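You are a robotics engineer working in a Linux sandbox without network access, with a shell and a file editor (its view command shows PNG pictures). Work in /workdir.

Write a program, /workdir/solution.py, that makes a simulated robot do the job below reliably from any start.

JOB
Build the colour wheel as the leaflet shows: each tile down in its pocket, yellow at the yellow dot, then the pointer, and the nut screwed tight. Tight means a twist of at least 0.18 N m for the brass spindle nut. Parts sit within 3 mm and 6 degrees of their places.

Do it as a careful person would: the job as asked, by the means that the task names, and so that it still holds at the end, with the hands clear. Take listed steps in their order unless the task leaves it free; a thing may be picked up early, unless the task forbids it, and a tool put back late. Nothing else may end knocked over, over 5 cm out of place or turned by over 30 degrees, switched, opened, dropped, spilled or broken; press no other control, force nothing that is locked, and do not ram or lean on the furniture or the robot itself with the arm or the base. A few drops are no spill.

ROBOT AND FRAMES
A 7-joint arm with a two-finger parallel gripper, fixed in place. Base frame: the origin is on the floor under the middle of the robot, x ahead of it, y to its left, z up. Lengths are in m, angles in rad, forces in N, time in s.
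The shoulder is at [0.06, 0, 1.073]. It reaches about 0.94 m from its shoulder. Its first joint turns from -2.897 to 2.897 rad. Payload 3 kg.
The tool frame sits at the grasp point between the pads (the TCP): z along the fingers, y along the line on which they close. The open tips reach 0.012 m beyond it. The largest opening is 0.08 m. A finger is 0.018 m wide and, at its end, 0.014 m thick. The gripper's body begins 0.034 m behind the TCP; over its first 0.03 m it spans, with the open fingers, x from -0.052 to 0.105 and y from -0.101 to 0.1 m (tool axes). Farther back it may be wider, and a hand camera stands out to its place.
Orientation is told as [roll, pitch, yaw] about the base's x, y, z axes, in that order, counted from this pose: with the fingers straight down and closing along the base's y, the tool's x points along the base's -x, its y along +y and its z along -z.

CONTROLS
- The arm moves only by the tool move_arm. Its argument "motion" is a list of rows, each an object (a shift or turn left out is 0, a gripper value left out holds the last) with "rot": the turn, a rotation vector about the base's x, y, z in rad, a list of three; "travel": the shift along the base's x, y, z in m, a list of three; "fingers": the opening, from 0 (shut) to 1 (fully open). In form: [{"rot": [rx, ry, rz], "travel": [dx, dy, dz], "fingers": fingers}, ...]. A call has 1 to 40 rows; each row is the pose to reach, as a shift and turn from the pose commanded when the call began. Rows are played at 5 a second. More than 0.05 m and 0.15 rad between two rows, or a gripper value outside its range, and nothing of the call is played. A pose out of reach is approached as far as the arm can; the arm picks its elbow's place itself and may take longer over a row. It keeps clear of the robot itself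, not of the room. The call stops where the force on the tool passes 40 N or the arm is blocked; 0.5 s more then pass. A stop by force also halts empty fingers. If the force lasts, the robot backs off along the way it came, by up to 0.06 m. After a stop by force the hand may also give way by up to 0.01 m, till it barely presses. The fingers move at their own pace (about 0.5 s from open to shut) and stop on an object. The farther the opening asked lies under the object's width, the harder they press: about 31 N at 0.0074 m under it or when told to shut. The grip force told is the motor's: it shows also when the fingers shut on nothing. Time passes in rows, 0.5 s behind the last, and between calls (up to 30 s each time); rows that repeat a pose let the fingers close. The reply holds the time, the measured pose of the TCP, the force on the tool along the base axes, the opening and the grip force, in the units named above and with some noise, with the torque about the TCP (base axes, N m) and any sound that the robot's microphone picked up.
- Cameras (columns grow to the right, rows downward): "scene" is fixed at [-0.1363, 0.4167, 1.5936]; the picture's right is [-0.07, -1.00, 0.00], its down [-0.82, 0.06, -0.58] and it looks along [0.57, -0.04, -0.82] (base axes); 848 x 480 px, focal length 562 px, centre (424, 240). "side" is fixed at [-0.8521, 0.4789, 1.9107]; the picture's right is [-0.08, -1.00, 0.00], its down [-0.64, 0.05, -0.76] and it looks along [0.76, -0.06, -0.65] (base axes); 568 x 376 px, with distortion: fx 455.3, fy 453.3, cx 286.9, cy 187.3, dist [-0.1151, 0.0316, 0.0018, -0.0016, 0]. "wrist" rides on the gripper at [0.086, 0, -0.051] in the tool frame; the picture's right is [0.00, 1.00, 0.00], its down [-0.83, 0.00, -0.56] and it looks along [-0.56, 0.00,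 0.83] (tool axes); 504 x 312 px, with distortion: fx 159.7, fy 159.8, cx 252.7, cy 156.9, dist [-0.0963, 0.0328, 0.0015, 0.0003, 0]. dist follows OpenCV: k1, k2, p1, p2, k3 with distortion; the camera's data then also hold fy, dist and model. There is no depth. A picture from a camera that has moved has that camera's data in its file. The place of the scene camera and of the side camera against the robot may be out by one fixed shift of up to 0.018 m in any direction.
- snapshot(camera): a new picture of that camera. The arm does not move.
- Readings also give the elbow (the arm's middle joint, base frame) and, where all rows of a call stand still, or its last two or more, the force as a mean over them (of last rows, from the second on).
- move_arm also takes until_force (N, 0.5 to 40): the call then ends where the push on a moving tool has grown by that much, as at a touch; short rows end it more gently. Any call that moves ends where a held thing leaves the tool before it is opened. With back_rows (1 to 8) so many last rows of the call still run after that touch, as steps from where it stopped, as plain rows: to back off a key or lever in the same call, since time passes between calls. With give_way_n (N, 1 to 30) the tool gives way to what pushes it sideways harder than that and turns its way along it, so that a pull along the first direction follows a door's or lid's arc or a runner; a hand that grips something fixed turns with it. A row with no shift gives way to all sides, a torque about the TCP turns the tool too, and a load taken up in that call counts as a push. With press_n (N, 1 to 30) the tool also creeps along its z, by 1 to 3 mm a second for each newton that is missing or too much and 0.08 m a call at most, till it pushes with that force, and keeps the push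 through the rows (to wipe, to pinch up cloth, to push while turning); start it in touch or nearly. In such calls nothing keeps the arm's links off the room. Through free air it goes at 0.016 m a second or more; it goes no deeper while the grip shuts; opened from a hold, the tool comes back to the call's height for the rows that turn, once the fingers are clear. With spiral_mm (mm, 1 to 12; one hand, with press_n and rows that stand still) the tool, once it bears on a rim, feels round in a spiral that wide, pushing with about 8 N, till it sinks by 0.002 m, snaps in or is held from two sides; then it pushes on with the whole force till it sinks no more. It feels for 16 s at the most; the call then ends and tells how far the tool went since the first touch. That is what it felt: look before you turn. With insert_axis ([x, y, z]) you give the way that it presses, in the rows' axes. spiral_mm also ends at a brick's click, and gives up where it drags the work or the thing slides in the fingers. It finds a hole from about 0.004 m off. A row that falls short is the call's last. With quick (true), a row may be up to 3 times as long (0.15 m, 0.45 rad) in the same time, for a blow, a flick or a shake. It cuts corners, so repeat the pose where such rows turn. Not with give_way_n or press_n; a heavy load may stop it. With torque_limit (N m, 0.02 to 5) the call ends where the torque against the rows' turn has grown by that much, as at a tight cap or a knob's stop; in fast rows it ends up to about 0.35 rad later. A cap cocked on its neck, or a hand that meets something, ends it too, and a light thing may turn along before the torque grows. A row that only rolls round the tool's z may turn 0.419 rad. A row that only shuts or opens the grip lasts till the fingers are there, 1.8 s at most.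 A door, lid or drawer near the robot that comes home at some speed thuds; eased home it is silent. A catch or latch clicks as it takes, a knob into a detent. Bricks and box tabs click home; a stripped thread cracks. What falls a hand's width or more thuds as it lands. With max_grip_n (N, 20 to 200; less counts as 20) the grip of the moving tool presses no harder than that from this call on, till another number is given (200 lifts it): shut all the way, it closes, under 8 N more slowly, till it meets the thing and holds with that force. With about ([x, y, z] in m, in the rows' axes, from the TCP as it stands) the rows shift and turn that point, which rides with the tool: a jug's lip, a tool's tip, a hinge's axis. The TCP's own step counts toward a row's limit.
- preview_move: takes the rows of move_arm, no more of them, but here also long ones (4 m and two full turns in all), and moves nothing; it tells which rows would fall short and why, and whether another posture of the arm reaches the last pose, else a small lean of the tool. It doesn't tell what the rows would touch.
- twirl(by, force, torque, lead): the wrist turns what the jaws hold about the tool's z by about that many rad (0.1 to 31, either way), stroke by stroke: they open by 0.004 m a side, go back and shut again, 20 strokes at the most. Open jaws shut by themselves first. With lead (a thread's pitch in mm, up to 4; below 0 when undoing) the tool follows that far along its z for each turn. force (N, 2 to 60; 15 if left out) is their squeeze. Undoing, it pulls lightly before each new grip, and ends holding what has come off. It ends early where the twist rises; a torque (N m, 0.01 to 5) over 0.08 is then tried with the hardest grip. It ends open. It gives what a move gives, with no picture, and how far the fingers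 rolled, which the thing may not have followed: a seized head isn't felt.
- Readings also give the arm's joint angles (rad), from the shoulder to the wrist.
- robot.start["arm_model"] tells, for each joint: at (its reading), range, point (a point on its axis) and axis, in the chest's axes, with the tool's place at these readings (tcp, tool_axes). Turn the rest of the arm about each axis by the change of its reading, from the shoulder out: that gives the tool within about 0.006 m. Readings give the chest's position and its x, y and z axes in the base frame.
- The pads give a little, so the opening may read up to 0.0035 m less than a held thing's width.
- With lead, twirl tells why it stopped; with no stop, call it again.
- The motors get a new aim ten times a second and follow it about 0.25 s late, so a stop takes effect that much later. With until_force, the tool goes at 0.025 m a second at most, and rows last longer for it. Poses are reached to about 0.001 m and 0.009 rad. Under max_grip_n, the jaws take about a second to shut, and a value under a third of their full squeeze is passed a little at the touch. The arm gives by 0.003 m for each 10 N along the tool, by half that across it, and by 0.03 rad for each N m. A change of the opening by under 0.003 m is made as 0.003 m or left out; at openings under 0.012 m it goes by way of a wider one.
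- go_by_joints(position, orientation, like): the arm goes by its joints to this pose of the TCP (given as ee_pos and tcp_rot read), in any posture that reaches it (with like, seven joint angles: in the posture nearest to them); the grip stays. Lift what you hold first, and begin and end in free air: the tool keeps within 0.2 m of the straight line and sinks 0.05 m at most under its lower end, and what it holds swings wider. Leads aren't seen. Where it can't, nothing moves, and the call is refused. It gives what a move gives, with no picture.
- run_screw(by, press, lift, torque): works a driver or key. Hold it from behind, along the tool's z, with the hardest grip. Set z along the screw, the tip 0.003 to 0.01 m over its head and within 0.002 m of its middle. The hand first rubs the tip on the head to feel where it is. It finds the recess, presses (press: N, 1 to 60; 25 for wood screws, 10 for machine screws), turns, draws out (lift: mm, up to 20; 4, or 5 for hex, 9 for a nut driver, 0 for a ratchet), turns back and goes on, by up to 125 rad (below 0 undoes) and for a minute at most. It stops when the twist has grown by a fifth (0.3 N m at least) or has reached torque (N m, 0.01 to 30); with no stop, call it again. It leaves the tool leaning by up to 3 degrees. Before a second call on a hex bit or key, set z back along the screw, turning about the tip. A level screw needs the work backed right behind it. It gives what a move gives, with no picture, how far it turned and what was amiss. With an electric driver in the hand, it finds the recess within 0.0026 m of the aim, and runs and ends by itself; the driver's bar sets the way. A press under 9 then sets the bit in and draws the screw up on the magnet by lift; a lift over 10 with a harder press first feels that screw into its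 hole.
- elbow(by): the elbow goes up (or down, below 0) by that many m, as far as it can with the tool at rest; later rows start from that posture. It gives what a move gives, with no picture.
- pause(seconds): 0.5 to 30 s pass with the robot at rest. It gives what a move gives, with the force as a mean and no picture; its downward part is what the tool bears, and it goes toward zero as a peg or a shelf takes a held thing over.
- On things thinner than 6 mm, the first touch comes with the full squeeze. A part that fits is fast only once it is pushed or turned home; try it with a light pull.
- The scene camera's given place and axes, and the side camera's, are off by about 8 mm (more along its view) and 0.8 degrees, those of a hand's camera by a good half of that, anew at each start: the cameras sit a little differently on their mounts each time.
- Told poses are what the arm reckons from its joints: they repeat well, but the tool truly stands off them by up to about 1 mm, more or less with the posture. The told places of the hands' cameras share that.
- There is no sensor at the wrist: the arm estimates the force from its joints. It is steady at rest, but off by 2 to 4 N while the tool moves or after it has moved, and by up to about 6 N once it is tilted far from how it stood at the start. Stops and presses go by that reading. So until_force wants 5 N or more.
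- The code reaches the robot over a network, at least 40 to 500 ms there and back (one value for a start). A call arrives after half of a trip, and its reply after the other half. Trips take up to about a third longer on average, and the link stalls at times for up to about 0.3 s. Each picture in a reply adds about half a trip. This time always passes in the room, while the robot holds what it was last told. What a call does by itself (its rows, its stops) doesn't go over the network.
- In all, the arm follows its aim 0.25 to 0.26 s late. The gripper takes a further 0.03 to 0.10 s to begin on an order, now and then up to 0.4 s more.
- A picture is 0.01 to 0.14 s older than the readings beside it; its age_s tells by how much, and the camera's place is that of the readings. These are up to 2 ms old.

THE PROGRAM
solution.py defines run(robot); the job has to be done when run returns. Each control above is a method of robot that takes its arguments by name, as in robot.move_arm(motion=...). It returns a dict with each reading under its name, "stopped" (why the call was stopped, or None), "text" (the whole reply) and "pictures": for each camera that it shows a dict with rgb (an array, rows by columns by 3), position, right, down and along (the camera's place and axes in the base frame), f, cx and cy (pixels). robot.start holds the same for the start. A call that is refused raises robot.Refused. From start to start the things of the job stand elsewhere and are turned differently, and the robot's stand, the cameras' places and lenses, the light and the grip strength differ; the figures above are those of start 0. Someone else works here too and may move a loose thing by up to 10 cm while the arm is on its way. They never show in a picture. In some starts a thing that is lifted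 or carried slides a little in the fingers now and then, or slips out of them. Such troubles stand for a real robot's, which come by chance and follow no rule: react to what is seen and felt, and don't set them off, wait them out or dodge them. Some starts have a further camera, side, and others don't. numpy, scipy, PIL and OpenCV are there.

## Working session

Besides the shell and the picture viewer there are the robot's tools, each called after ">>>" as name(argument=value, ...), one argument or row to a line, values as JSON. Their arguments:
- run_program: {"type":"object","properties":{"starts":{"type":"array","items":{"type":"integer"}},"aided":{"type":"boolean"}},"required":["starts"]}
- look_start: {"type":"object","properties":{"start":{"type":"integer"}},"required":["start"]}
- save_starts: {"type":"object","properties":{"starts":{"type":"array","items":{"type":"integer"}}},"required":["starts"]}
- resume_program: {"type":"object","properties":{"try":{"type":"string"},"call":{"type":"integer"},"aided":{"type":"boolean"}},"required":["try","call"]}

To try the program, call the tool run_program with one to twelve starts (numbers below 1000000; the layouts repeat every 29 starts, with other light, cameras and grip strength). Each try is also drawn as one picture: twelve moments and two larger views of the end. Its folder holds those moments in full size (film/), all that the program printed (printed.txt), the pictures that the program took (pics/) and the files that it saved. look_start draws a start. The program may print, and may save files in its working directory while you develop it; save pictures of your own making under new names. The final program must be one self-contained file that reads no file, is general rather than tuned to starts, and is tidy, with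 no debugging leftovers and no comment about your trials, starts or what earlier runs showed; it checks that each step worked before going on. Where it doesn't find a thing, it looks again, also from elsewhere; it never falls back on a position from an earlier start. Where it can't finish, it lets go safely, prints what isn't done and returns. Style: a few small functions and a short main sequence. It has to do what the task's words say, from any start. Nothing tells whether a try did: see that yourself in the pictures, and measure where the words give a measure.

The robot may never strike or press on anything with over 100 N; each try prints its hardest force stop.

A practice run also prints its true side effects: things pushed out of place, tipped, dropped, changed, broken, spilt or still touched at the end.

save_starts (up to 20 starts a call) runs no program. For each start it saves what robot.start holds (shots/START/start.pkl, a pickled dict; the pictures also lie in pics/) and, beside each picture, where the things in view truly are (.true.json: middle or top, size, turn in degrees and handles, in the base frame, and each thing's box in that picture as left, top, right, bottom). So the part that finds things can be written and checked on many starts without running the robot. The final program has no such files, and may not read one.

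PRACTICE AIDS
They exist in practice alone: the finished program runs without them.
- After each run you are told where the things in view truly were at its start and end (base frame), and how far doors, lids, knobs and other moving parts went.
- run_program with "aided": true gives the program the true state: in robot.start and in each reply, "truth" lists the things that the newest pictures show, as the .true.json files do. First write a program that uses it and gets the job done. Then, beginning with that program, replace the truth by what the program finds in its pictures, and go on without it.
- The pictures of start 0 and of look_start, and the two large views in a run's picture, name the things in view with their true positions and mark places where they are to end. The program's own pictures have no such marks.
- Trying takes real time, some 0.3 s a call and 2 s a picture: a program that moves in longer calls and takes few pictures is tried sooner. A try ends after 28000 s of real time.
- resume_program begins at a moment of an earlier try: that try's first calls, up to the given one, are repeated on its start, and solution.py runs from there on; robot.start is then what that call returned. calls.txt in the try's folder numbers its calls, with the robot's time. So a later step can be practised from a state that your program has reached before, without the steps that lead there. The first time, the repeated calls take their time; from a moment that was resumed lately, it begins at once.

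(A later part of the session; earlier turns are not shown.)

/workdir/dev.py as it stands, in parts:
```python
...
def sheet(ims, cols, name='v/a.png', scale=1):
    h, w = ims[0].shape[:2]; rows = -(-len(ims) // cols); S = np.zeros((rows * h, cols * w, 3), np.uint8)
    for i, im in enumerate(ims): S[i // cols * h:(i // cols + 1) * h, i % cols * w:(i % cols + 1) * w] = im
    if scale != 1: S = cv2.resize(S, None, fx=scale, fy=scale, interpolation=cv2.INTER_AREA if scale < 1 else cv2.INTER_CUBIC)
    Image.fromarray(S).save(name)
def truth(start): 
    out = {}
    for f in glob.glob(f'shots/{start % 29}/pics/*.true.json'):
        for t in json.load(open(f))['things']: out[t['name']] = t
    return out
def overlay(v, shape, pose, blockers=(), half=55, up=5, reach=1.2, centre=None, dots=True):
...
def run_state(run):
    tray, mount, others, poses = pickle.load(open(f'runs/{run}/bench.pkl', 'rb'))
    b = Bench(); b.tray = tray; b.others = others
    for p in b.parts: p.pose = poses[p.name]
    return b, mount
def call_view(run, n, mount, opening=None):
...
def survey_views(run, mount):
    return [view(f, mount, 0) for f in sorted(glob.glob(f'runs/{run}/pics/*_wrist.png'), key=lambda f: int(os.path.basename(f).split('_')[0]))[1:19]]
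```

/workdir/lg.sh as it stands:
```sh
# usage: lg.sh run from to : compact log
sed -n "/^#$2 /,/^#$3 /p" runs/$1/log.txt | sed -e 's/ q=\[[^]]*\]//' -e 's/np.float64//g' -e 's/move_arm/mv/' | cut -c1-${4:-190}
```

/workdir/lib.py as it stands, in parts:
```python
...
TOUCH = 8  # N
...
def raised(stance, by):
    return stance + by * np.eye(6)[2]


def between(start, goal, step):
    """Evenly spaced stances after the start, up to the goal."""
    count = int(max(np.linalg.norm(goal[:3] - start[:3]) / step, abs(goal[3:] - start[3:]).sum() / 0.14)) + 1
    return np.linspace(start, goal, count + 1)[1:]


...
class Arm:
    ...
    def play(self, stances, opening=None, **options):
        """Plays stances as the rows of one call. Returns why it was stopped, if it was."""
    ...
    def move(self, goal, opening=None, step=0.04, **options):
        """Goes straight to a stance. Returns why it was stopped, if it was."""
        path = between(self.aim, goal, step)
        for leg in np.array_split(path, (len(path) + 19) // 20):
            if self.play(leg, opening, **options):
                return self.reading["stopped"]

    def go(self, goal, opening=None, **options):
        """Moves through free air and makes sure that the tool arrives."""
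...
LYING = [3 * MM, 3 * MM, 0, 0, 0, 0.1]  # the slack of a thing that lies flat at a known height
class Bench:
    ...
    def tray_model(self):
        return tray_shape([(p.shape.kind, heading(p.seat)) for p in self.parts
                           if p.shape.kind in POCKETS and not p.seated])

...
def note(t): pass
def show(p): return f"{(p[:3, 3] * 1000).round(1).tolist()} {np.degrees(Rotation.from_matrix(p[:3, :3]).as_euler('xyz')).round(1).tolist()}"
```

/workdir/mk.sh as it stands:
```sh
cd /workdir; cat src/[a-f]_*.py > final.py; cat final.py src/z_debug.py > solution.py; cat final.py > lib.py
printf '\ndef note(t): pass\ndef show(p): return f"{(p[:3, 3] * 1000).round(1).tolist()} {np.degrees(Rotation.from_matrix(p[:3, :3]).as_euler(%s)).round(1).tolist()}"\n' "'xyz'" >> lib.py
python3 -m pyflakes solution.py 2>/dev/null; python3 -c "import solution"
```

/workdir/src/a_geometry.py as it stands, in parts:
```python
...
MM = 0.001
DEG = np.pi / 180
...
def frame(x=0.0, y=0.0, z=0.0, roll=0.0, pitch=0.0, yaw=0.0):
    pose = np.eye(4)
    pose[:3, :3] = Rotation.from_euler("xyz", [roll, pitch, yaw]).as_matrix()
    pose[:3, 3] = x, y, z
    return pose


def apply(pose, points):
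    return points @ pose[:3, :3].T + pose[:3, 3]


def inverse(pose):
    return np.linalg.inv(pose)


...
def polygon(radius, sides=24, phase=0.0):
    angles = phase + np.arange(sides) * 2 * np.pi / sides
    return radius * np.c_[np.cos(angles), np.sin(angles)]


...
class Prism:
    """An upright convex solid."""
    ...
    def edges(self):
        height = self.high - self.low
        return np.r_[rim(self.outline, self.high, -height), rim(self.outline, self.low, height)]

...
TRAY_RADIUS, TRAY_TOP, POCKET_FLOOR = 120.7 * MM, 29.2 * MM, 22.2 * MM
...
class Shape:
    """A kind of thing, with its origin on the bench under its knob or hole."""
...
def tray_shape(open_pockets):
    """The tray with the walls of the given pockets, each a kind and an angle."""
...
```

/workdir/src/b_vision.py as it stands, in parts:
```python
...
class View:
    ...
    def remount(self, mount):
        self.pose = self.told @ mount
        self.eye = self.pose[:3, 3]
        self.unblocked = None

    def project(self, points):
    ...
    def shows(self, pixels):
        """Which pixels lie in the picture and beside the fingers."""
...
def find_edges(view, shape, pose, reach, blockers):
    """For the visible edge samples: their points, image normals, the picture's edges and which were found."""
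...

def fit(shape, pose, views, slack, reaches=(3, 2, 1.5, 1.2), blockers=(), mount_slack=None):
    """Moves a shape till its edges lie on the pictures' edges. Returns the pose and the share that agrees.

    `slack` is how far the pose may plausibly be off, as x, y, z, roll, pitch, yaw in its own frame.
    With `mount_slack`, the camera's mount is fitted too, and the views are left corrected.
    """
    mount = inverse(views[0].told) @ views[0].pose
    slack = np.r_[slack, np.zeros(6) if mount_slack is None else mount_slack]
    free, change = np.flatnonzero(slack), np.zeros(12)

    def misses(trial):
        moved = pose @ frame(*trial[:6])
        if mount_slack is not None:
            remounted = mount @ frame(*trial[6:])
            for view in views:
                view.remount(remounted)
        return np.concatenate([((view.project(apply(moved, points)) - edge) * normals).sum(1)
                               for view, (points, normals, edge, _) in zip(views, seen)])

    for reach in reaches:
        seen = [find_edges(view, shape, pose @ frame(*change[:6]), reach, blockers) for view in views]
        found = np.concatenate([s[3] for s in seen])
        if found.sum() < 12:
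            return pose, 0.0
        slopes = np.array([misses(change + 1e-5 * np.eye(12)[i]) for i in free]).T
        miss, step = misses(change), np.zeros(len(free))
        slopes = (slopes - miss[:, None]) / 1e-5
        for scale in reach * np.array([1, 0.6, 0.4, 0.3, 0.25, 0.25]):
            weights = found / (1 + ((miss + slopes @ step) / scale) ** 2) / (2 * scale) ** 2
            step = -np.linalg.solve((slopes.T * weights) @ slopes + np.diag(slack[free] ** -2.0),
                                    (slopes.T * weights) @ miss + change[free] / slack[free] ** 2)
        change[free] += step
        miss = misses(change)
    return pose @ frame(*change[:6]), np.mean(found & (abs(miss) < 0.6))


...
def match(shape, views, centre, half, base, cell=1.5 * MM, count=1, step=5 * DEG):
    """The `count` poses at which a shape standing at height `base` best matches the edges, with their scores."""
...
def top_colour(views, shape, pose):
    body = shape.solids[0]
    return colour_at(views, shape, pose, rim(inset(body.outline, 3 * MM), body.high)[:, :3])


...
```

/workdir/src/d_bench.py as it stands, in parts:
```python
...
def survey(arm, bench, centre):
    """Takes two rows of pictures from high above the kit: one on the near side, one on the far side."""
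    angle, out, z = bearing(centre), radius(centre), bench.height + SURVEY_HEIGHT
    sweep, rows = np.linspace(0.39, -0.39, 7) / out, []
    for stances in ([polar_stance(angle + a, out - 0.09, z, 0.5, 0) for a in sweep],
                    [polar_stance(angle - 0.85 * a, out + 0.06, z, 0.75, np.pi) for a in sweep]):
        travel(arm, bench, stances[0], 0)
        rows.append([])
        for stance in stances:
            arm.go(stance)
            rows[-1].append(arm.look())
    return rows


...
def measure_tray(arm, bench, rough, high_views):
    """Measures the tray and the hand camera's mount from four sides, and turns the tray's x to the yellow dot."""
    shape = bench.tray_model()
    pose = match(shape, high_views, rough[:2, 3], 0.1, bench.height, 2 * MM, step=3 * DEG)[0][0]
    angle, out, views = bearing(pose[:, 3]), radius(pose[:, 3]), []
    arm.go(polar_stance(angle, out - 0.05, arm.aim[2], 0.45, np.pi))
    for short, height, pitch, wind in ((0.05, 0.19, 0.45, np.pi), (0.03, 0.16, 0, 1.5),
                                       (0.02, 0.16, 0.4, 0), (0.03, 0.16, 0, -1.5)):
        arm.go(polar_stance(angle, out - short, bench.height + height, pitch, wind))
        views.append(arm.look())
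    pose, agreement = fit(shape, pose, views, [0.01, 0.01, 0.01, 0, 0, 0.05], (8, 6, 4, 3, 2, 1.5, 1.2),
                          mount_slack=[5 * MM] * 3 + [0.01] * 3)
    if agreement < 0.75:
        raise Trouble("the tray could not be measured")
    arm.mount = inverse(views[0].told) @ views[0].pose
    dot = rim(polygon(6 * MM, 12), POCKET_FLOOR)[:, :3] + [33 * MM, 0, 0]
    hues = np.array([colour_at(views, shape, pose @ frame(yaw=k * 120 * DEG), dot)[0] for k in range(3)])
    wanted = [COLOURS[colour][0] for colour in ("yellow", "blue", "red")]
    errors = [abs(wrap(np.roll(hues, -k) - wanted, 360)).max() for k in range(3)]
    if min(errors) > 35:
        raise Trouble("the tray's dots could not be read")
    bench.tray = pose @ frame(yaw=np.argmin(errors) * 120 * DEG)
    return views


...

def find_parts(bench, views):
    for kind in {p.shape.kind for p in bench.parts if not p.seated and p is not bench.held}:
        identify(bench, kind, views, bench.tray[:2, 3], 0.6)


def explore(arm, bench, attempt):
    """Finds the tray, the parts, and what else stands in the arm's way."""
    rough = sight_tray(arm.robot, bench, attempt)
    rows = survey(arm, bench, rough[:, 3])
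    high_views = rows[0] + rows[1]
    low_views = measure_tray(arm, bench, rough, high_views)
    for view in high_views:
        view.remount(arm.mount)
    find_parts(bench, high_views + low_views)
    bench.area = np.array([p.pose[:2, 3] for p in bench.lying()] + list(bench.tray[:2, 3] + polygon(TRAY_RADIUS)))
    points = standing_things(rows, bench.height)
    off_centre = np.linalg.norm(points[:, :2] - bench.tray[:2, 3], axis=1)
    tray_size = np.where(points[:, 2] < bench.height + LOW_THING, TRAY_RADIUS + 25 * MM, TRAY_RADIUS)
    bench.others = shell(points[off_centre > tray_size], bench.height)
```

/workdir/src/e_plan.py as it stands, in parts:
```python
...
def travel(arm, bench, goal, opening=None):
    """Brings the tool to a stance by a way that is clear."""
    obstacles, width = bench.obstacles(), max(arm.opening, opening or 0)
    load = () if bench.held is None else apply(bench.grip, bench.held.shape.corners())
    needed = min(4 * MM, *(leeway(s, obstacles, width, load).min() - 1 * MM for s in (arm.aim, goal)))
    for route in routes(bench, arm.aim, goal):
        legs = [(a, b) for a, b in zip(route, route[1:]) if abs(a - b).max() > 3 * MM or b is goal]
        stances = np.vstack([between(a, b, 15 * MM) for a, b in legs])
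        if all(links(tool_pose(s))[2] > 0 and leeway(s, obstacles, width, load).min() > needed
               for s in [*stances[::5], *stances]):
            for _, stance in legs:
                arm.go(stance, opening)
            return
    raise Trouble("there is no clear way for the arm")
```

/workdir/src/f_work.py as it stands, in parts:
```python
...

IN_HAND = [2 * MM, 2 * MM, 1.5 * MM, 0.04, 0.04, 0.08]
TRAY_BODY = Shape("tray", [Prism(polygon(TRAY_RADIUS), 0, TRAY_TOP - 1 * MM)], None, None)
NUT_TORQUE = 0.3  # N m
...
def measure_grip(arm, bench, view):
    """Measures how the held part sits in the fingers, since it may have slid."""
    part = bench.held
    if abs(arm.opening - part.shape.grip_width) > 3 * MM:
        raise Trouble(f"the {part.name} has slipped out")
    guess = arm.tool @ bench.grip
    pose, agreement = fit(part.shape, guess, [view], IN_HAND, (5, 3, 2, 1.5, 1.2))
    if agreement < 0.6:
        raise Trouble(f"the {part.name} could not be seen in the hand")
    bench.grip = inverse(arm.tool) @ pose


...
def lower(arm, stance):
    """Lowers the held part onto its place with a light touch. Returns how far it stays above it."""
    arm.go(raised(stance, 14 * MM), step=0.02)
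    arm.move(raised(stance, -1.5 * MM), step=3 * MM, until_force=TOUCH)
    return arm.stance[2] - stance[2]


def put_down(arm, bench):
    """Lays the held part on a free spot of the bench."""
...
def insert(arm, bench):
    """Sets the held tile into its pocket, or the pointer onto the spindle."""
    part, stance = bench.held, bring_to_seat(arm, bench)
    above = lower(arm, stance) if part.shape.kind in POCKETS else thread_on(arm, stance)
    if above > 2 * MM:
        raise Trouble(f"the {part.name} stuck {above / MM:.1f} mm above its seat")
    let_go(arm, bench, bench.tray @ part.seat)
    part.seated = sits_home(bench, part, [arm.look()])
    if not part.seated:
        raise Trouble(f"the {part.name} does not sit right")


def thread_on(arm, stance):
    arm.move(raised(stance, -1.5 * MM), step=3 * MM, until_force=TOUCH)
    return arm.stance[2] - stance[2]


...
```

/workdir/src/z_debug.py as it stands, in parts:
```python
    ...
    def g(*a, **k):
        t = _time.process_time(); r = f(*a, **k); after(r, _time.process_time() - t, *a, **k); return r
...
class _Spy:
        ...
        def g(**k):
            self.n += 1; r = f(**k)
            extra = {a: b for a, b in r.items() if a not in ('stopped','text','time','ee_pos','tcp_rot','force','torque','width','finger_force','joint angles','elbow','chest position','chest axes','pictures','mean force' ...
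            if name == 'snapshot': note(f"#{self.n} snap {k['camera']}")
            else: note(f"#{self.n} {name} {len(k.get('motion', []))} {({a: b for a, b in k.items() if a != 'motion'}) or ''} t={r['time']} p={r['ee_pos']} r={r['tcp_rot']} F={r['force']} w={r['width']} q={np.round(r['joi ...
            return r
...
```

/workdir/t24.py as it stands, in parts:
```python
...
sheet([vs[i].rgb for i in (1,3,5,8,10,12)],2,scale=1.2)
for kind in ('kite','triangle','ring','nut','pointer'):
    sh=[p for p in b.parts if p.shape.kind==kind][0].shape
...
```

```bash
cd /workdir; rm -f v/a.png; cat > t25.py <<'E'
from dev import *
run='009_start17'; b,m=run_state(run)
vs=survey_views(run,m)
sh=b.parts[0].shape
pose=frame(0.6148,0.1887,b.height,yaw=75*DEG)
pose,ag=fit(sh,pose,vs,LYING); print(show(pose),ag)
ims=[]
for i,v in enumerate(vs):
    c=v.project(pose[:3,3]); 
    if not v.shows(c[None])[0]: continue
    q,ag=fit(sh,pose,[v],LYING); pts,n,e,f=find_edges(v,sh,pose,1.2,())
    print(i,c.round(),show(inverse(pose)@q),round(ag,2),len(f),f.mean().round(2), (v.project(q[:3,3])-c).round(2), v.eye.round(3))
    ims.append(overlay(v,sh,pose,half=25,up=6))
sheet(ims,4)
E
python3 t25.py; sh lg.sh 009_start17 1 20 170
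```

```text
[615.9, 190.1, 740.6] [0.0, 0.0, 75.4] 0.4413702239789196
0 [65. 93.] [4.0, 3.1, 0.0] [0.0, 0.0, -0.4] 0.93 117 0.32 [1.31 1.64] [0.135 0.413 1.166]
1 [ 97. 134.] [2.6, 1.1, 0.0] [0.0, 0.0, 0.1] 0.92 118 0.98 [0.57 0.87] [0.228 0.385 1.166]
2 [133. 166.] [1.6, 0.6, 0.0] [0.0, 0.0, -0.8] 0.69 122 0.79 [0.43 0.45] [0.311 0.336 1.166]
3 [175. 188.] [0.0, 0.4, 0.0] [0.0, 0.0, -0.9] 0.59 95 0.94 [ 0.12 -0.07] [0.381 0.27  1.166]
4 [222. 201.] [-0.3, -0.5, 0.0] [0.0, 0.0, -2.8] 0.89 69 0.99 [-0.18  0.06] [0.434 0.19  1.166]
5 [271. 202.] [0.8, 0.5, 0.0] [0.0, 0.0, 0.5] 0.79 71 0.94 [ 0.33 -0.04] [0.468 0.099 1.167]
6 [318. 192.] [-0.3, 2.7, 0.0] [0.0, 0.0, 0.5] 0.67 95 0.96 [ 0.18 -0.93] [0.479 0.003 1.166]
7 [200. 212.] [-3.5, 2.0, 0.0] [0.0, 0.0, 0.5] 0.84 98 0.71 [0.9 1.2] [0.71  0.064 1.177]
9 [286. 210.] [-3.2, -1.1, 0.0] [0.0, 0.0, 0.8] 0.91 91 0.99 [1.16 0.54] [0.637 0.307 1.177]
10 [327. 221.] [-2.5, -2.5, 0.0] [0.0, 0.0, 0.8] 0.71 95 0.74 [1.27 0.18] [0.565 0.414 1.177]
11 [365. 239.] [-1.7, -3.3, 0.0] [0.0, 0.0, 0.5] 0.77 120 0.78 [1.3  0.02] [0.475 0.505 1.177]
12 [401. 266.] [-1.1, -4.5, 0.0] [0.0, 0.0, 0.5] 0.94 122 0.55 [1.76 0.05] [0.369 0.576 1.177]
14 [366. 157.] [-0.4, -0.7, 0.0] [0.0, 0.0, 0.6] 0.92 121 0.94 [ 0.43 -0.05] [0.512 0.371 1.014]
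16 [121. 159.] [0.2, 0.2, 0.0] [0.0, 0.0, 0.3] 0.93 121 0.97 [0.15 0.02] [0.439 0.319 0.98 ]
#1 snap scene
#2 mv 2  t=2.6 p=[0.4707, 0.1156, 1.0794] r=[0.0, -0.005, 0.003] F=[-0.2, 1.9, 0.3] w=0.0  
#3 mv 14  t=6.1 p=[0.1475, 0.4654, 1.0796] r=[0.002, 0.497, 1.382] F=[-0.5, -1.5, -0.3] w=0.0  
#4 mv 1  t=6.9 p=[0.1479, 0.4652, 1.0796] r=[0.001, 0.499, 1.384] F=[-0.5, -1.5, -0.1] w=0.0  
#5 mv 1  t=7.7 p=[0.1479, 0.4652, 1.0797] r=[0.0, 0.499, 1.384] F=[-0.5, -1.6, -0.1] w=0.0  
#6 snap wrist
#7 mv 3  t=9.0 p=[0.2519, 0.4324, 1.0801] r=[0.005, 0.499, 1.153] F=[-0.8, -1.3, 1.0] w=0.0  
#8 snap wrist
#9 mv 3  t=10.3 p=[0.3463, 0.3763, 1.0799] r=[0.005, 0.499, 0.922] F=[0.4, -0.2, 0.2] w=0.0  
#10 snap wrist
#11 mv 3  t=12.4 p=[0.4242, 0.3018, 1.0797] r=[0.004, 0.499, 0.695] F=[-1.0, 0.8, 0.1] w=0.0  
#12 snap wrist
#13 mv 3  t=13.7 p=[0.4829, 0.2111, 1.0803] r=[0.005, 0.499, 0.459] F=[-0.8, 0.5, 0.4] w=0.0  
#14 snap wrist
#15 mv 3  t=15.0 p=[0.5201, 0.1088, 1.0804] r=[0.005, 0.499, 0.232] F=[-0.7, -0.2, 0.3] w=0.0  
#16 snap wrist
#17 mv 3  t=16.3 p=[0.5321, 0.0001, 1.0796] r=[0.007, 0.501, 0.0] F=[-0.3, -1.2, 0.4] w=0.0  
#18 snap wrist
#19 mv 13  t=20.5 p=[0.6092, 0.0329, 1.0801] r=[-0.002, 0.63, 1.686] F=[0.4, -1.5, 1.0] w=0.0  
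#20 mv 12  t=23.6 p=[0.6798, 0.064, 1.0797] r=[0.005, 0.751, -3.033] F=[-1.1, -1.3, 0.6] w=0.0  
```

```bash
cd /workdir; python3 -c "
from dev import *
for t in list(truth(17).values())[:2]: print(t)
"; cat runs/009_start17/pics/006_wrist.json | head -c 900; ls runs/009_start17 runs/009_start17/pics | head -40
```

```text
{'name': 'yellow ring tile', 'centre': [0.275, 0.527, 0.754], 'size': [0.054, 0.038, 0.028], 'yaw': -32.0, 'tilt': 0, 'foot_top_z': [0.74, 0.768], 'box': [329, 305, 358, 331]}
{'name': 'amber ring tile', 'centre': [0.436, 0.559, 0.754], 'size': [0.054, 0.038, 0.028], 'yaw': -45.0, 'tilt': 0, 'foot_top_z': [0.74, 0.768], 'box': [320, 247, 347, 270]}
runs/009_start17:
bench.pkl
calls.txt
film
film.png
log.txt
pics
printed.txt
solution.py

runs/009_start17/pics:
000_scene.json
000_scene.png
000_side.json
000_side.png
000_wrist.json
000_wrist.png
001_scene.json
001_scene.png
007_wrist.json
007_wrist.png
009_wrist.json
009_wrist.png
011_wrist.json
011_wrist.png
014_wrist.json
014_wrist.png
016_wrist.json
016_wrist.png
018_wrist.json
018_wrist.png
020_wrist.json
020_wrist.png
026_wrist.json
026_wrist.png
029_wrist.json
029_wrist.png
031_wrist.json
031_wrist.png
033_wrist.jsoncat: runs/009_start17/pics/006_wrist.json: No such file or directory
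```

```bash
cd /workdir; cat runs/009_start17/pics/007_wrist.json | tr -d ' \n' | head -c 900; echo; cat > t26.py <<'E'
from dev import *
from scipy.optimize import least_squares
run=sys.argv[1]; b,m=run_state(run)
vs=survey_views(run,m)
things=[(b.tray_model(),b.tray)]
for kind in ('kite','triangle','ring'):
    sh=[p for p in b.parts if p.shape.kind==kind][0].shape
    n=len([p for p in b.parts if p.shape.kind==kind])
    for pose,score in match(sh,vs,b.tray[:2,3],0.6,b.height,2*MM,n,7.5*DEG):
        s2=Shape(sh.kind,sh.solids,sh.solids[0].edges(),sh.key)
        things.append((s2,fit(s2,pose,vs,LYING)[0]))
f0=vs[0].focus.copy(); c0=vs[0].centre.copy(); l0=vs[0].lens.copy()
def setup(x,mode):
    mm=m@frame(*x[:6]); k=7
    for i,v in enumerate(vs):
        v.pose=v.told@mm; 
        if 'v' in mode: v.pose=v.pose@frame(0,0,0,*x[12+3*len(things)+3*i:][:3])
        v.eye=v.pose[:3,3]
        if 'i' in mode: v.focus=f0*(1+x[7]); v.centre=c0+x[8:10]*100; v.lens=l0+[x[10],x[11],0,0,0]
    return [p@frame(x[12+3*j],x[13+3*j],x[6],yaw=x[14+3*j]) for j,(s,p) in enumerate(things)]
for mode in ('','i','v'):
    x=np.zeros(12+3*len(things)+3*len(vs)); setup(x,'iv')
    for reach in (3,2,1.5):
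        poses=setup(x,mode); obs=[]
        for j,((s,_),p) in enumerate(zip(things,poses)):
            for i,v in enumerate(vs):
                pts,n,e,f=find_edges(v,s,p,reach,())
                if f.sum()>10: obs.append((j,i,pts[f][::2],n[f][::2],e[f][::2]))
        def res(x):
            poses=setup(x,mode)
            return np.r_[np.concatenate([((vs[i].project(apply(poses[j],pts))-e)*n).sum(1) for j,i,pts,n,e in obs]),x*1]
        for it in range(2):
            r=res(x); J=np.array([(res(x+1e-6*np.eye(len(x))[k])-r)/1e-6 for k in range(len(x))]).T
            dx=np.zeros(len(x))
            for _ in range(4):
                w=1/(1+((r+J@dx)/0.4)**2); dx=-np.linalg.solve((J.T*w)@J,(J.T*w)@r)
            x+=dx
    r=res(x); print(mode,'mount',show(m@frame(*x[:6])),'dz',round(x[6]*1000,2),'intr',x[7:12].round(4),'in',(abs(r)<0.6).mean().round(3),'med',np.median(abs(r)).round(3),'tray',(x[12:14]*1000).round(2))
    if 'v' in mode: print(np.degrees(x[12+3*len(things):]).reshape(-1,3).round(2))
print(show(m))
E
python3 t26.py 009_start17
```

```text
{"position":[0.1383,0.4147,1.165],"right":[-0.9823,0.1875,0.0016],"down":[0.1868,0.9775,0.0985],"along":[0.0168,0.0971,-0.9951],"f":159.7,"cx":252.7,"cy":156.9,"fy":159.8,"dist":[-0.0963,0.0328,0.0015,0.0003,0],"model":"radial","age_s":0.041}
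 mount [4.2, -1.5, -1.7] [0.2, 0.1, -0.1] dz -0.04 intr [0. 0. 0. 0. 0.] in 0.9 med 0.18 tray [-0.16 -0.48]
i mount [3.2, -1.9, -0.3] [0.2, 0.1, -0.0] dz -0.48 intr [-0.0016 -0.0055 -0.0031 -0.0002 -0.0004] in 0.907 med 0.164 tray [-0.1  -0.44]
v mount [4.7, -1.1, -2.4] [0.2, 0.1, -0.1] dz 1.46 intr [0. 0. 0. 0. 0.] in 0.911 med 0.142 tray [ 0.15 -0.1 ]
[[-0.02 -0.03 -0.  ]
 [-0.    0.04  0.01]
 [-0.04  0.02  0.04]
 [-0.07  0.05  0.  ]
 [-0.06  0.1   0.03]
 [-0.04  0.11  0.  ]
 [-0.04  0.15 -0.01]
 [ 0.03 -0.1   0.06]
 [ 0.11 -0.11  0.08]
 [ 0.08 -0.11  0.08]
 [ 0.09 -0.06  0.04]
 [ 0.09  0.    0.04]
 [ 0.09  0.03  0.03]
 [ 0.02  0.06  0.09]
 [ 0.11 -0.08  0.04]
 [-0.15 -0.18 -0.04]
 [-0.06  0.02  0.04]
 [-0.06 -0.16 -0.03]]
[3.2, -1.9, -1.0] [0.1, 0.3, -0.6]
```

```bash
cd /workdir; cat > t27.py <<'E'
from dev import *
run=sys.argv[1]; b,m=run_state(run)
vs=survey_views(run,m)
t=time.time()
pose,ag=fit(b.tray_model(),b.tray,vs,[0.01,0.01,0.01,0,0,0.05],(3,2,1.5,1.2),mount_slack=[5*MM]*3+[0.01]*3)
m=inverse(vs[0].told)@vs[0].pose
print(show(pose),ag,show(m),time.time()-t); b.tray=pose
for v in vs[14:]: 
    q,ag=fit(b.tray_model(),pose,[v],[0.01,0.01,0.01,0,0,0.05]); print(show(inverse(pose)@q),ag)
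for kind in ('kite','triangle','ring','nut','pointer'):
    sh=[p for p in b.parts if p.shape.kind==kind][0].shape
    n=len([p for p in b.parts if p.shape.kind==kind])
    ms=match(sh,vs,b.tray[:2,3],0.6,b.height,2*MM,n+3,7.5*DEG)
    for pose,score in ms:
        q,ag=fit(sh,pose,vs,LYING)
        print(kind,show(q),round(score,2),round(ag,2),top_colour(vs,sh,q).round(2).tolist())
E
python3 t27.py 009_start17
```

```text
[509.0, 368.3, 740.8] [0.0, 0.0, 45.0] 0.967741935483871 [3.7, -1.5, -1.5] [0.2, 0.2, -0.1] 0.655616044998169
[-0.1, 0.4, 0.8] [0.0, 0.0, 0.0] 1.0
[-0.1, 0.1, 0.1] [0.0, 0.0, 0.1] 1.0
[0.0, -0.2, 0.1] [0.0, 0.0, 0.0] 1.0
[0.6, 0.4, 0.3] [0.0, 0.0, 0.1] 0.9946808510638298
kite [614.7, 188.4, 740.8] [0.0, 0.0, 75.1] 0.95 0.77 [53.62, 0.75, 0.96]
kite [532.5, 139.4, 740.8] [0.0, 0.0, 127.5] 0.86 0.85 [214.84, 0.7, 0.78]
kite [700.2, 281.1, 740.8] [0.0, 0.0, -120.0] 0.86 0.9 [357.6, 0.71, 0.76]
kite [274.7, 527.9, 740.8] [0.0, 0.0, -2.3] 0.64 0.54 [56.29, 0.56, 0.98]
kite [435.8, 560.9, 740.8] [0.0, 0.0, 99.7] 0.64 0.51 [42.14, 0.55, 0.98]
kite [345.1, 569.6, 740.8] [0.0, 0.0, 107.8] 0.62 0.52 [78.45, 0.6, 0.92]
triangle [750.9, 142.9, 740.8] [0.0, 0.0, 58.8] 0.91 0.81 [23.72, 0.74, 0.91]
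triangle [684.4, 109.7, 740.8] [0.0, 0.0, 46.6] 0.83 0.81 [132.66, 0.64, 0.67]
triangle [651.5, 34.5, 740.8] [0.0, 0.0, 31.5] 0.78 0.88 [279.64, 0.61, 0.73]
triangle [498.7, 420.2, 740.8] [0.0, 0.0, 105.2] 0.61 0.39 [34.69, 0.35, 0.71]
triangle [552.2, 508.5, 740.8] [0.0, 0.0, -134.7] 0.59 0.28 [34.29, 0.05, 0.56]
triangle [172.8, 969.1, 740.8] [0.0, 0.0, 43.3] 0.58 0.34 [12.24, 0.16, 0.3]
ring [275.5, 527.9, 740.8] [0.0, 0.0, 57.6] 0.92 0.81 [55.99, 0.56, 0.98]
ring [436.5, 560.4, 740.8] [0.0, 0.0, 44.4] 0.92 0.84 [41.24, 0.55, 0.98]
ring [345.8, 569.5, 740.8] [0.0, 0.0, 51.6] 0.92 0.85 [77.39, 0.59, 0.92]
ring [398.3, 500.8, 740.8] [0.0, 0.0, 45.6] 0.89 0.83 [9.12, 0.59, 0.94]
ring [194.8, 489.0, 740.8] [0.0, 0.0, -147.1] 0.88 0.91 [22.03, 0.65, 0.95]
ring [227.0, 613.2, 740.8] [0.0, 0.0, -110.4] 0.88 0.85 [181.54, 0.68, 0.9]
ring [352.0, 451.9, 740.8] [0.0, 0.0, 40.2] 0.86 0.8 [327.25, 0.58, 0.89]
ring [398.6, 622.6, 740.8] [0.0, 0.0, 44.1] 0.86 0.88 [212.83, 0.58, 0.93]
ring [97.3, 609.9, 740.8] [0.0, 0.0, -105.5] 0.83 0.9 [134.3, 0.61, 0.76]
ring [290.1, 657.2, 740.8] [0.0, 0.0, 73.2] 0.82 0.9 [279.17, 0.56, 0.85]
ring [415.0, 696.2, 740.8] [0.0, 0.0, 129.6] 0.81 0.9 [357.41, 0.67, 0.89]
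ring [298.4, 408.4, 740.8] [0.0, 0.0, 23.6] 0.78 0.84 [246.15, 0.46, 0.67]
ring [615.3, 188.8, 740.8] [0.0, 0.0, 16.6] 0.63 0.51 [53.76, 0.75, 0.94]
ring [444.4, 440.3, 740.8] [0.0, 0.0, 134.4] 0.61 0.34 [34.62, 0.34, 0.91]
ring [532.6, 140.0, 740.8] [0.0, 0.0, 68.0] 0.58 0.56 [216.75, 0.72, 0.87]
nut [42.8, 664.3, 740.8] [0.0, 0.0, 14.9] 0.89 0.88 [1.12, 0.69, 0.92]
nut [450.3, 212.4, 740.8] [0.0, 0.0, 25.6] 0.87 0.88 [38.27, 0.76, 0.48]
nut [477.1, 376.4, 740.8] [0.0, 0.0, 22.5] 0.59 0.29 [235.93, 0.15, 0.75]
nut [49.2, 842.2, 740.8] [0.0, 0.0, 14.1] 0.54 0.27 [9.46, 0.68, 0.8]
pointer [838.2, 237.0, 740.8] [0.0, 0.0, 85.4] 0.65 0.85 [352.5, 0.06, 0.25]
pointer [111.5, 567.6, 740.8] [0.0, 0.0, 28.5] 0.5 0.28 [32.71, 0.45, 0.87]
pointer [31.1, 586.5, 740.8] [0.0, 0.0, 1.1] 0.48 0.26 [32.97, 0.45, 0.98]
pointer [60.7, 91.5, 740.8] [0.0, 0.0, 73.7] 0.46 0.27 [6.67, 0.01, 0.98]
```

```bash
cd /workdir; python3 - <<'E'
import re
def sub(f,a,b):
    s=open(f).read(); assert a in s,(f,a); open(f,'w').write(s.replace(a,b,1))
sub('src/b_vision.py','''blockers=(), mount_slack=None):''','''blockers=(), pivot=None, mount_slack=None):''')
sub('src/b_vision.py','''    `slack` is how far the pose may plausibly be off, as x, y, z, roll, pitch, yaw in its own frame.
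    With `mount_slack`, the camera's mount is fitted too, and the views are left corrected.
    """
    mount = inverse(views[0].told) @ views[0].pose
''','''    `slack` is how far the pose may plausibly be off, as x, y, z, roll, pitch, yaw in its own frame
    or in that of `pivot`. With `mount_slack`, the camera's mount is fitted too and the views are corrected.
    """
    pivot = pose if pivot is None else pivot
    local, mount = inverse(pivot) @ pose, inverse(views[0].told) @ views[0].pose
''')
sub('src/b_vision.py','moved = pose @ frame(*trial[:6])','moved = pivot @ frame(*trial[:6]) @ local')
sub('src/b_vision.py','find_edges(view, shape, pose @ frame(*change[:6]), reach','find_edges(view, shape, pivot @ frame(*change[:6]) @ local, reach')
sub('src/b_vision.py','return pose @ frame(*change[:6]), np.mean','return pivot @ frame(*change[:6]) @ local, np.mean')
sub('src/d_bench.py','''    pose, agreement = fit(shape, pose, views, [0.01, 0.01, 0.01, 0, 0, 0.05], (8, 6, 4, 3, 2, 1.5, 1.2),
                          mount_slack=[5 * MM] * 3 + [0.01] * 3)
''','''    for used, reaches in ((views, (8, 6, 4, 3, 2)), (views + high_views, (3, 2, 1.5, 1.2))):
        pose, agreement = fit(shape, pose, used, [0.01, 0.01, 0.01, 0, 0, 0.05], reaches,
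                              mount_slack=[5 * MM] * 3 + [0.01] * 3)
        arm.mount = inverse(views[0].told) @ views[0].pose
        for view in high_views:
            view.remount(arm.mount)
''')
sub('src/d_bench.py','''    arm.mount = inverse(views[0].told) @ views[0].pose
    dot =''','''    dot =''')
sub('src/d_bench.py','''    for view in high_views:
        view.remount(arm.mount)
    find_parts''','''    find_parts''')
sub('src/d_bench.py','''        travel(arm, bench, stances[0], 0)
        rows.append([])
        for stance in stances:
            arm.go(stance)
''','''        rows.append([])
        for stance in stances:
            travel(arm, bench, stance, 0)
''')
sub('src/e_plan.py','''        legs = [(a, b) for a, b in zip(route, route[1:]) if abs(a - b).max() > 3 * MM or b is goal]
        stances = np.vstack([between(a, b, 15 * MM) for a, b in legs])
''','''        stops = [s for s, later in zip(route[1:], route[2:])
                 if min(abs(s - later).max(), abs(s - arm.aim).max()) > 4 * MM] + [goal]
        stances = np.vstack([between(a, b, 15 * MM) for a, b in zip([arm.aim] + stops, stops)])
''')
sub('src/e_plan.py','for _, stance in legs:','for stance in stops:')
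sub('src/f_work.py','IN_HAND = [2 * MM, 2 * MM, 1.5 * MM, 0.04, 0.04, 0.08]','IN_HAND = [2 * MM, 0.3 * MM, 1.5 * MM, 0.001, 0.02, 0.08]  # the slack of a held part, in the tool frame')
sub('src/f_work.py','TRAY_BODY = Shape("tray", [Prism(polygon(TRAY_RADIUS), 0, TRAY_TOP - 1 * MM)], None, None)','TRAY_BODY = Shape("tray", [Prism(polygon(TRAY_RADIUS), 0, TRAY_TOP - 1 * MM), *tray_shape([]).solids], None, None)')
sub('src/f_work.py','fit(part.shape, guess, [view], IN_HAND, (5, 3, 2, 1.5, 1.2))','fit(part.shape, guess, [view], IN_HAND, (5, 3, 2, 1.5, 1.2), [(TRAY_BODY, bench.tray)], arm.tool)')
sub('src/f_work.py','''    arm.move(raised(stance, -1.5 * MM), step=3 * MM, until_force=TOUCH)
    return arm.stance[2] - stance[2]


def put_down''','''    return thread_on(arm, stance)


def put_down''')
sub('src/f_work.py','''    if above > 2 * MM:
        raise''','''    if above > 2 * MM:
        arm.play([arm.aim] * 5, press_n=10, spiral_mm=3)
        note(f"SPIRAL from {above / MM:.1f}: {(arm.stance - stance).round(4)} {arm.reading['text']}")
        arm.aim = arm.stance
        above = arm.stance[2] - stance[2]
    note(f"LOWERED {part.name} {above / MM:.1f} F={arm.reading['force']} off={((arm.stance - stance)[:2] / MM).round(1)}")
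    if above > 2 * MM:
        raise''')
sub('src/f_work.py','''    bench.grip = inverse(arm.tool) @ pose
''','''    note(f"GRIP {part.name} {agreement:.2f} {show(inverse(arm.tool) @ pose @ inverse(bench.grip))}")
    bench.grip = inverse(arm.tool) @ pose
''')
E
sh mk.sh
```

```text
(no output)
```

>>> run_program(
  starts=[17],
)

```text
start 17: the program ran to its end; ended at 362 s after 221 calls; force stops 0; side effects: none; picture: runs/010_start17/film.png
truly, at the start (base frame, m): yellow ring tile middle [0.275, 0.527, 0.754], turned -32.0 degrees; amber ring tile middle [0.436, 0.559, 0.754], turned -45.0 degrees; orange ring tile middle [0.196, 0.49, 0.754], turned 123.0 degrees; vermilion ring tile middle [0.398, 0.5, 0.754], turned -45.0 degrees; red ring tile middle [0.416, 0.695, 0.754], turned 39.0 degrees; magenta ring tile middle [0.351, 0.451, 0.754], turned -50.0 degrees; violet ring tile middle [0.29, 0.656, 0.754], turned -17.0 degrees; indigo ring tile middle [0.297, 0.408, 0.754], turned -66.0 degrees; blue ring tile middle [0.398, 0.622, 0.754], turned -46.0 degrees; teal ring tile middle [0.228, 0.614, 0.754], turned 160.0 degrees; green ring tile middle [0.098, 0.611, 0.754], turned 164.0 degrees; lime ring tile middle [0.345, 0.569, 0.754], turned -38.0 degrees; yellow kite tile middle [0.616, 0.193, 0.754], turned -15.0 degrees; orange triangle tile middle [0.753, 0.146, 0.754], turned -31.0 degrees; red kite tile middle [0.698, 0.275, 0.754], turned 150.0 degrees; violet triangle tile middle [0.655, 0.036, 0.754], turned -58.0 degrees
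truly, at the end (base frame, m): yellow ring tile middle [0.275, 0.527, 0.754], turned -32.0 degrees; amber ring tile middle [0.436, 0.559, 0.754], turned -45.0 degrees; orange ring tile middle [0.196, 0.49, 0.754], turned 123.0 degrees; vermilion ring tile middle [0.398, 0.5, 0.754], turned -45.0 degrees; red ring tile middle [0.416, 0.695, 0.754], turned 39.0 degrees; magenta ring tile middle [0.351, 0.451, 0.754], turned -50.0 degrees; violet ring tile middle [0.29, 0.656, 0.754], turned -17.0 degrees; indigo ring tile middle [0.297, 0.408, 0.754], turned -66.0 degrees; blue ring tile middle [0.398, 0.622, 0.754], turned -46.0 degrees; teal ring tile middle [0.228, 0.614, 0.754], turned 160.0 degrees; green ring tile middle [0.098, 0.611, 0.754], turned 164.0 degrees; lime ring tile middle [0.345, 0.569, 0.754], turned -38.0 degrees; yellow kite tile middle [0.534, 0.393, 0.776], turned -45.0 degrees; orange triangle tile middle [0.753, 0.146, 0.754], turned -31.0 degrees; red kite tile middle [0.518, 0.334, 0.779], turned -165.0 degrees; violet triangle tile middle [0.655, 0.036, 0.754], turned -58.0 degrees
the red kite tile does not sit right; trying again
the red kite tile is no longer where it was; trying again
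the red kite tile was not found; trying again
the red kite tile was not found; trying again
the red kite tile was not found; trying again
the red kite tile was not found; trying again
```

```bash
cd /workdir; grep -E "EXPLORED|PLAN|PICKED|TROUBLE|home\?|END|SPOT|GRIP|LOWERED|SPIRAL" runs/010_start17/log.txt | cut -c1-260; grep -n "PICKED red" runs/010_start17/log.txt; sed -n '/PICKED red/,/TROUBLE/p' runs/010_start17/log.txt | sed -e 's/ q=\[[^]]*\]//' | cut -c1-200
```

```text
EXPLORED tray [508.7, 368.3, 741.0] [0.0, 0.0, 45.1] mount [3.9, -1.3, -1.4] [0.2, 0.2, -0.1] missing [] 37.1s
PLAN blue kite tile [532.3, 139.6, 741.0] [0.0, 0.0, 127.6] Grasp(yaw=np.float64(0.0), pitch=0, shift=0) 1.9s
PICKED blue kite tile Grasp(yaw=np.float64(0.0), pitch=0, shift=0) w=0.0128
GRIP blue kite tile 0.79 [-0.4, -0.3, -0.1] [0.0, -0.2, -1.0]
SPIRAL from 5.7: [-0.0007 -0.0003 -0.0005  0.0009 -0.0013  0.0067] time: 99.2
LOWERED blue kite tile -0.5 F=[0.0, 0.4, -0.1] off=[-0.7 -0.3]
  home? blue kite tile agreement 0.90 miss [-0.2, 0.1, 0.1] [0.3, 0.4, 0.2]
PLAN yellow kite tile [614.4, 188.7, 741.0] [0.0, 0.0, 74.8] Grasp(yaw=np.float64(0.0), pitch=0, shift=0) 1.6s
PICKED yellow kite tile Grasp(yaw=np.float64(0.0), pitch=0, shift=0) w=0.0126
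GRIP yellow kite tile 0.74 [0.8, 0.1, 0.6] [-0.0, -0.1, 0.1]
LOWERED yellow kite tile -1.1 F=[0.6, -1.0, 1.5] off=[0.2 0.3]
  home? yellow kite tile agreement 0.91 miss [0.2, 0.8, -0.3] [0.9, -0.0, -0.2]
PLAN red kite tile [699.8, 281.1, 741.0] [0.0, 0.0, -119.9] Grasp(yaw=np.float64(3.141592653589793), pitch=0, shift=0) 1.3s
PICKED red kite tile Grasp(yaw=np.float64(3.141592653589793), pitch=0, shift=0) w=0.0126
GRIP red kite tile 0.81 [-1.1, -0.7, 0.4] [0.0, 0.7, -0.3]
LOWERED red kite tile 1.5 F=[1.0, 2.1, 0.3] off=[-0.2  2.3]
  home? red kite tile agreement 0.88 miss [-1.2, 0.9, 1.7] [2.9, -3.2, -0.2]
TROUBLE the red kite tile does not sit right
PLAN red kite tile [516.6, 339.1, 763.2] [0.0, 0.0, -74.9] Grasp(yaw=np.float64(3.141592653589793), pitch=0, shift=0) 1.6s
TROUBLE the red kite tile is no longer where it was
TROUBLE the red kite tile was not found
TROUBLE the red kite tile was not found
TROUBLE the red kite tile was not found
TROUBLE the red kite tile was not found
END real 273s cpu 132s
141:PICKED red kite tile Grasp(yaw=np.float64(3.141592653589793), pitch=0, shift=0) w=0.0126
PICKED red kite tile Grasp(yaw=np.float64(3.141592653589793), pitch=0, shift=0) w=0.0126
#84 move_arm 6  t=136.7 p=[0.5157, 0.3383, 0.8323] r=[-0.005, -0.002, 1.833] F=[-0.7, -0.7, 0.1] w=0.0126  
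#85 snap wrist
  fit kite ag=0.81 d=[-0.7, 0.7, -0.4] [0.0, -0.7, 0.3]
GRIP red kite tile 0.81 [-1.1, -0.7, 0.4] [0.0, 0.7, -0.3]
  fit tray ag=0.97 d=[0.1, 0.3, 0.0] [0.0, 0.0, -0.0]
#86 move_arm 1  t=137.8 p=[0.5165, 0.3382, 0.8295] r=[-0.007, -0.011, 1.826] F=[-0.9, 0.4, -0.6] w=0.0126  
#87 move_arm 2  t=138.8 p=[0.5165, 0.3379, 0.8064] r=[-0.007, -0.011, 1.824] F=[1.0, 0.3, -1.6] w=0.0126  
#88 move_arm 6 {'until_force': 8} t=140.9 p=[0.5159, 0.3402, 0.7938] r=[-0.007, -0.011, 1.826] F=[1.0, 2.1, 0.3] w=0.0126 STOP stopped in row 6: the force on the tool changed by as much as was asked; 
LOWERED red kite tile 1.5 F=[1.0, 2.1, 0.3] off=[-0.2  2.3]
#89 move_arm 1  t=141.9 p=[0.5162, 0.338, 0.7935] r=[-0.007, -0.011, 1.826] F=[0.9, -0.5, -1.0] w=0.0226  
#90 move_arm 3  t=143.1 p=[0.5158, 0.3378, 0.8337] r=[-0.007, -0.011, 1.826] F=[1.7, 1.0, 0.2] w=0.0226  
#91 snap wrist
  fit kite ag=0.88 d=[-1.2, 0.9, 1.7] [2.9, -3.2, -0.2]
  home? red kite tile agreement 0.88 miss [-1.2, 0.9, 1.7] [2.9, -3.2, -0.2]
TROUBLE the red kite tile does not sit right
```

```bash
cd /workdir; rm -f v/a.png; cat > t23.py <<'E'
from dev import *
run='010_start17'; b,m=run_state(run); p=b.parts[1]; sh=p.shape
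TB=[(TRAY_BODY,b.tray)]
v=call_view(run,85,m); seat=b.tray@p.seat; g=seat.copy(); g[2,3]+=0.04
q,ag=fit(sh,g,[v],[2*MM]*3+[.02,.02,.08],(5,3,2,1.5,1.2),TB); print(show(inverse(g)@q),ag); ims=[overlay(v,sh,q,TB,half=70,up=4)]
v=call_view(run,91,m); q,ag=fit(sh,seat,[v],[2*MM]*3+[.08,.08,.08],(5,3,2,1.5,1.2),TB); print(show(inverse(seat)@q),ag); ims.append(overlay(v,sh,q,TB,half=70,up=4))
ims.append(overlay(v,sh,q,TB,half=70,up=4,dots=False))
ims.append(overlay(v,b.tray_model(),b.tray,half=70,up=4,centre=v.project(apply(seat,np.array([0,0,.012])))))
sheet(ims,2)
E
python3 t23.py; sh lg.sh 010_start17 48 62 250
```

```text
[-0.9, -0.2, -0.5] [-0.4, -1.0, 0.2] 0.872093023255814
[-1.3, 1.1, 1.6] [3.4, -3.2, -0.3] 0.8901098901098901
#48 mv 3  t=87.8 p=[0.5326, 0.1398, 0.83] r=[0.0, -0.002, 2.231] F=[-1.6, -0.1, -1.1] w=0.0128  
PICKED blue kite tile Grasp(yaw=(0.0), pitch=0, shift=0) w=0.0128
#49 mv 5  t=89.6 p=[0.459, 0.318, 0.8321] r=[0.0, 0.002, 2.229] F=[-1.0, 0.7, 0.2] w=0.0128  
#50 mv 5  t=91.2 p=[0.4591, 0.3184, 0.8321] r=[0.004, 0.0, 2.882] F=[-0.1, -0.9, -1.3] w=0.0128  
#51 mv 2  t=92.1 p=[0.4792, 0.3763, 0.8322] r=[0.005, 0.0, 2.878] F=[0.5, -0.7, -0.5] w=0.0128  
#52 snap wrist
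  fit kite ag=0.79 d=[0.5, -0.3, 0.1] [-0.0, -0.2, 1.0]
GRIP blue kite tile 0.79 [-0.4, -0.3, -0.1] [0.0, -0.2, -1.0]
  fit tray ag=0.89 d=[0.2, 0.5, 0.0] [0.0, 0.0, -0.0]
#53 mv 1  t=93.1 p=[0.479, 0.3763, 0.8285] r=[0.003, 0.0, 2.871] F=[0.0, -0.5, -0.4] w=0.0128  
#54 mv 2  t=94.1 p=[0.479, 0.3766, 0.8064] r=[0.003, 0.0, 2.871] F=[0.0, 0.3, -1.0] w=0.0128  
#55 mv 6 {'until_force': 8} t=95.8 p=[0.4799, 0.3764, 0.7978] r=[0.003, 0.0, 2.871] F=[-1.1, 1.0, -0.2] w=0.0128 STOP stopped in row 6: the force on the tool changed by as much as was asked; the commanded pose now lies on the row's line, as far along
#56 mv 5 {'press_n': 10, 'spiral_mm': 3} t=99.2 p=[0.4786, 0.3759, 0.7916] r=[0.001, 0.0, 2.873] F=[0.0, 0.4, -0.1] w=0.0126 STOP stopped in row 5: it sank and bears again, or is held from two sides; the commanded pose is now the measured one {'the t
SPIRAL from 5.7: [-0.0007 -0.0003 -0.0005  0.0009 -0.0013  0.0067] time: 99.2
ee_pos: [0.4786, 0.3759, 0.7916]
tcp_rot: [0.001, 0.0, 2.873]
force: [0.0, 0.4, -0.1]
mean force: [-1.78, -0.4, 6.46]
torque: [-0.04, -0.13, 0.06]
width: 0.0126
finger_force: 30.1
joint angles: [0.766, 0.524, -0.031, 2.154, 0.031, 0.464, -2.162]
elbow: [0.227, 0.1571, 1.3051]
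joints allow a turn about the tool's z of: [4.887, -2.094]
the tool went since the first touch: [-0.0009, -0.0006, -0.0059]
chest position: [0.0, 0.0, 1.073]
chest axes: [[1.0, 0.0, 0.0], [0.0, 1.0, 0.0], [0.0, 0.0, 1.0]]
stopped in row 5: it sank and bears again, or is held from two sides; the commanded pose is now the measured one
LOWERED blue kite tile -0.5 F=[0.0, 0.4, -0.1] off=[-0.7 -0.3]
#57 mv 1  t=100.1 p=[0.4786, 0.3759, 0.7915] r=[0.001, 0.0, 2.873] F=[0.1, 0.3, -0.1] w=0.0226  
#58 mv 3  t=101.3 p=[0.4784, 0.3759, 0.8313] r=[0.001, 0.0, 2.873] F=[-0.2, 1.3, 0.6] w=0.0226  
#59 snap wrist
  fit kite ag=0.90 d=[-0.2, 0.1, 0.1] [0.3, 0.4, 0.2]
  home? blue kite tile agreement 0.90 miss [-0.2, 0.1, 0.1] [0.3, 0.4, 0.2]
PLAN yellow kite tile [614.4, 188.7, 741.0] [0.0, 0.0, 74.8] Grasp(yaw=(0.0), pitch=0, shift=0) 1.6s
#60 mv 1  t=104.7 p=[0.4592, 0.3684, 0.8314] r=[0.001, 0.002, 2.873] F=[-0.9, 1.3, -0.6] w=0.0366  
#61 mv 12  t=107.7 p=[0.4595, 0.3688, 0.8316] r=[0.005, 0.006, 1.305] F=[-2.0, 1.1, -0.6] w=0.0366  
#62 mv 6  t=109.6 p=[0.6152, 0.1882, 0.8296] r=[0.002, 0.002, 1.306] F=[1.0, -0.6, 0.3] w=0.0366  
```

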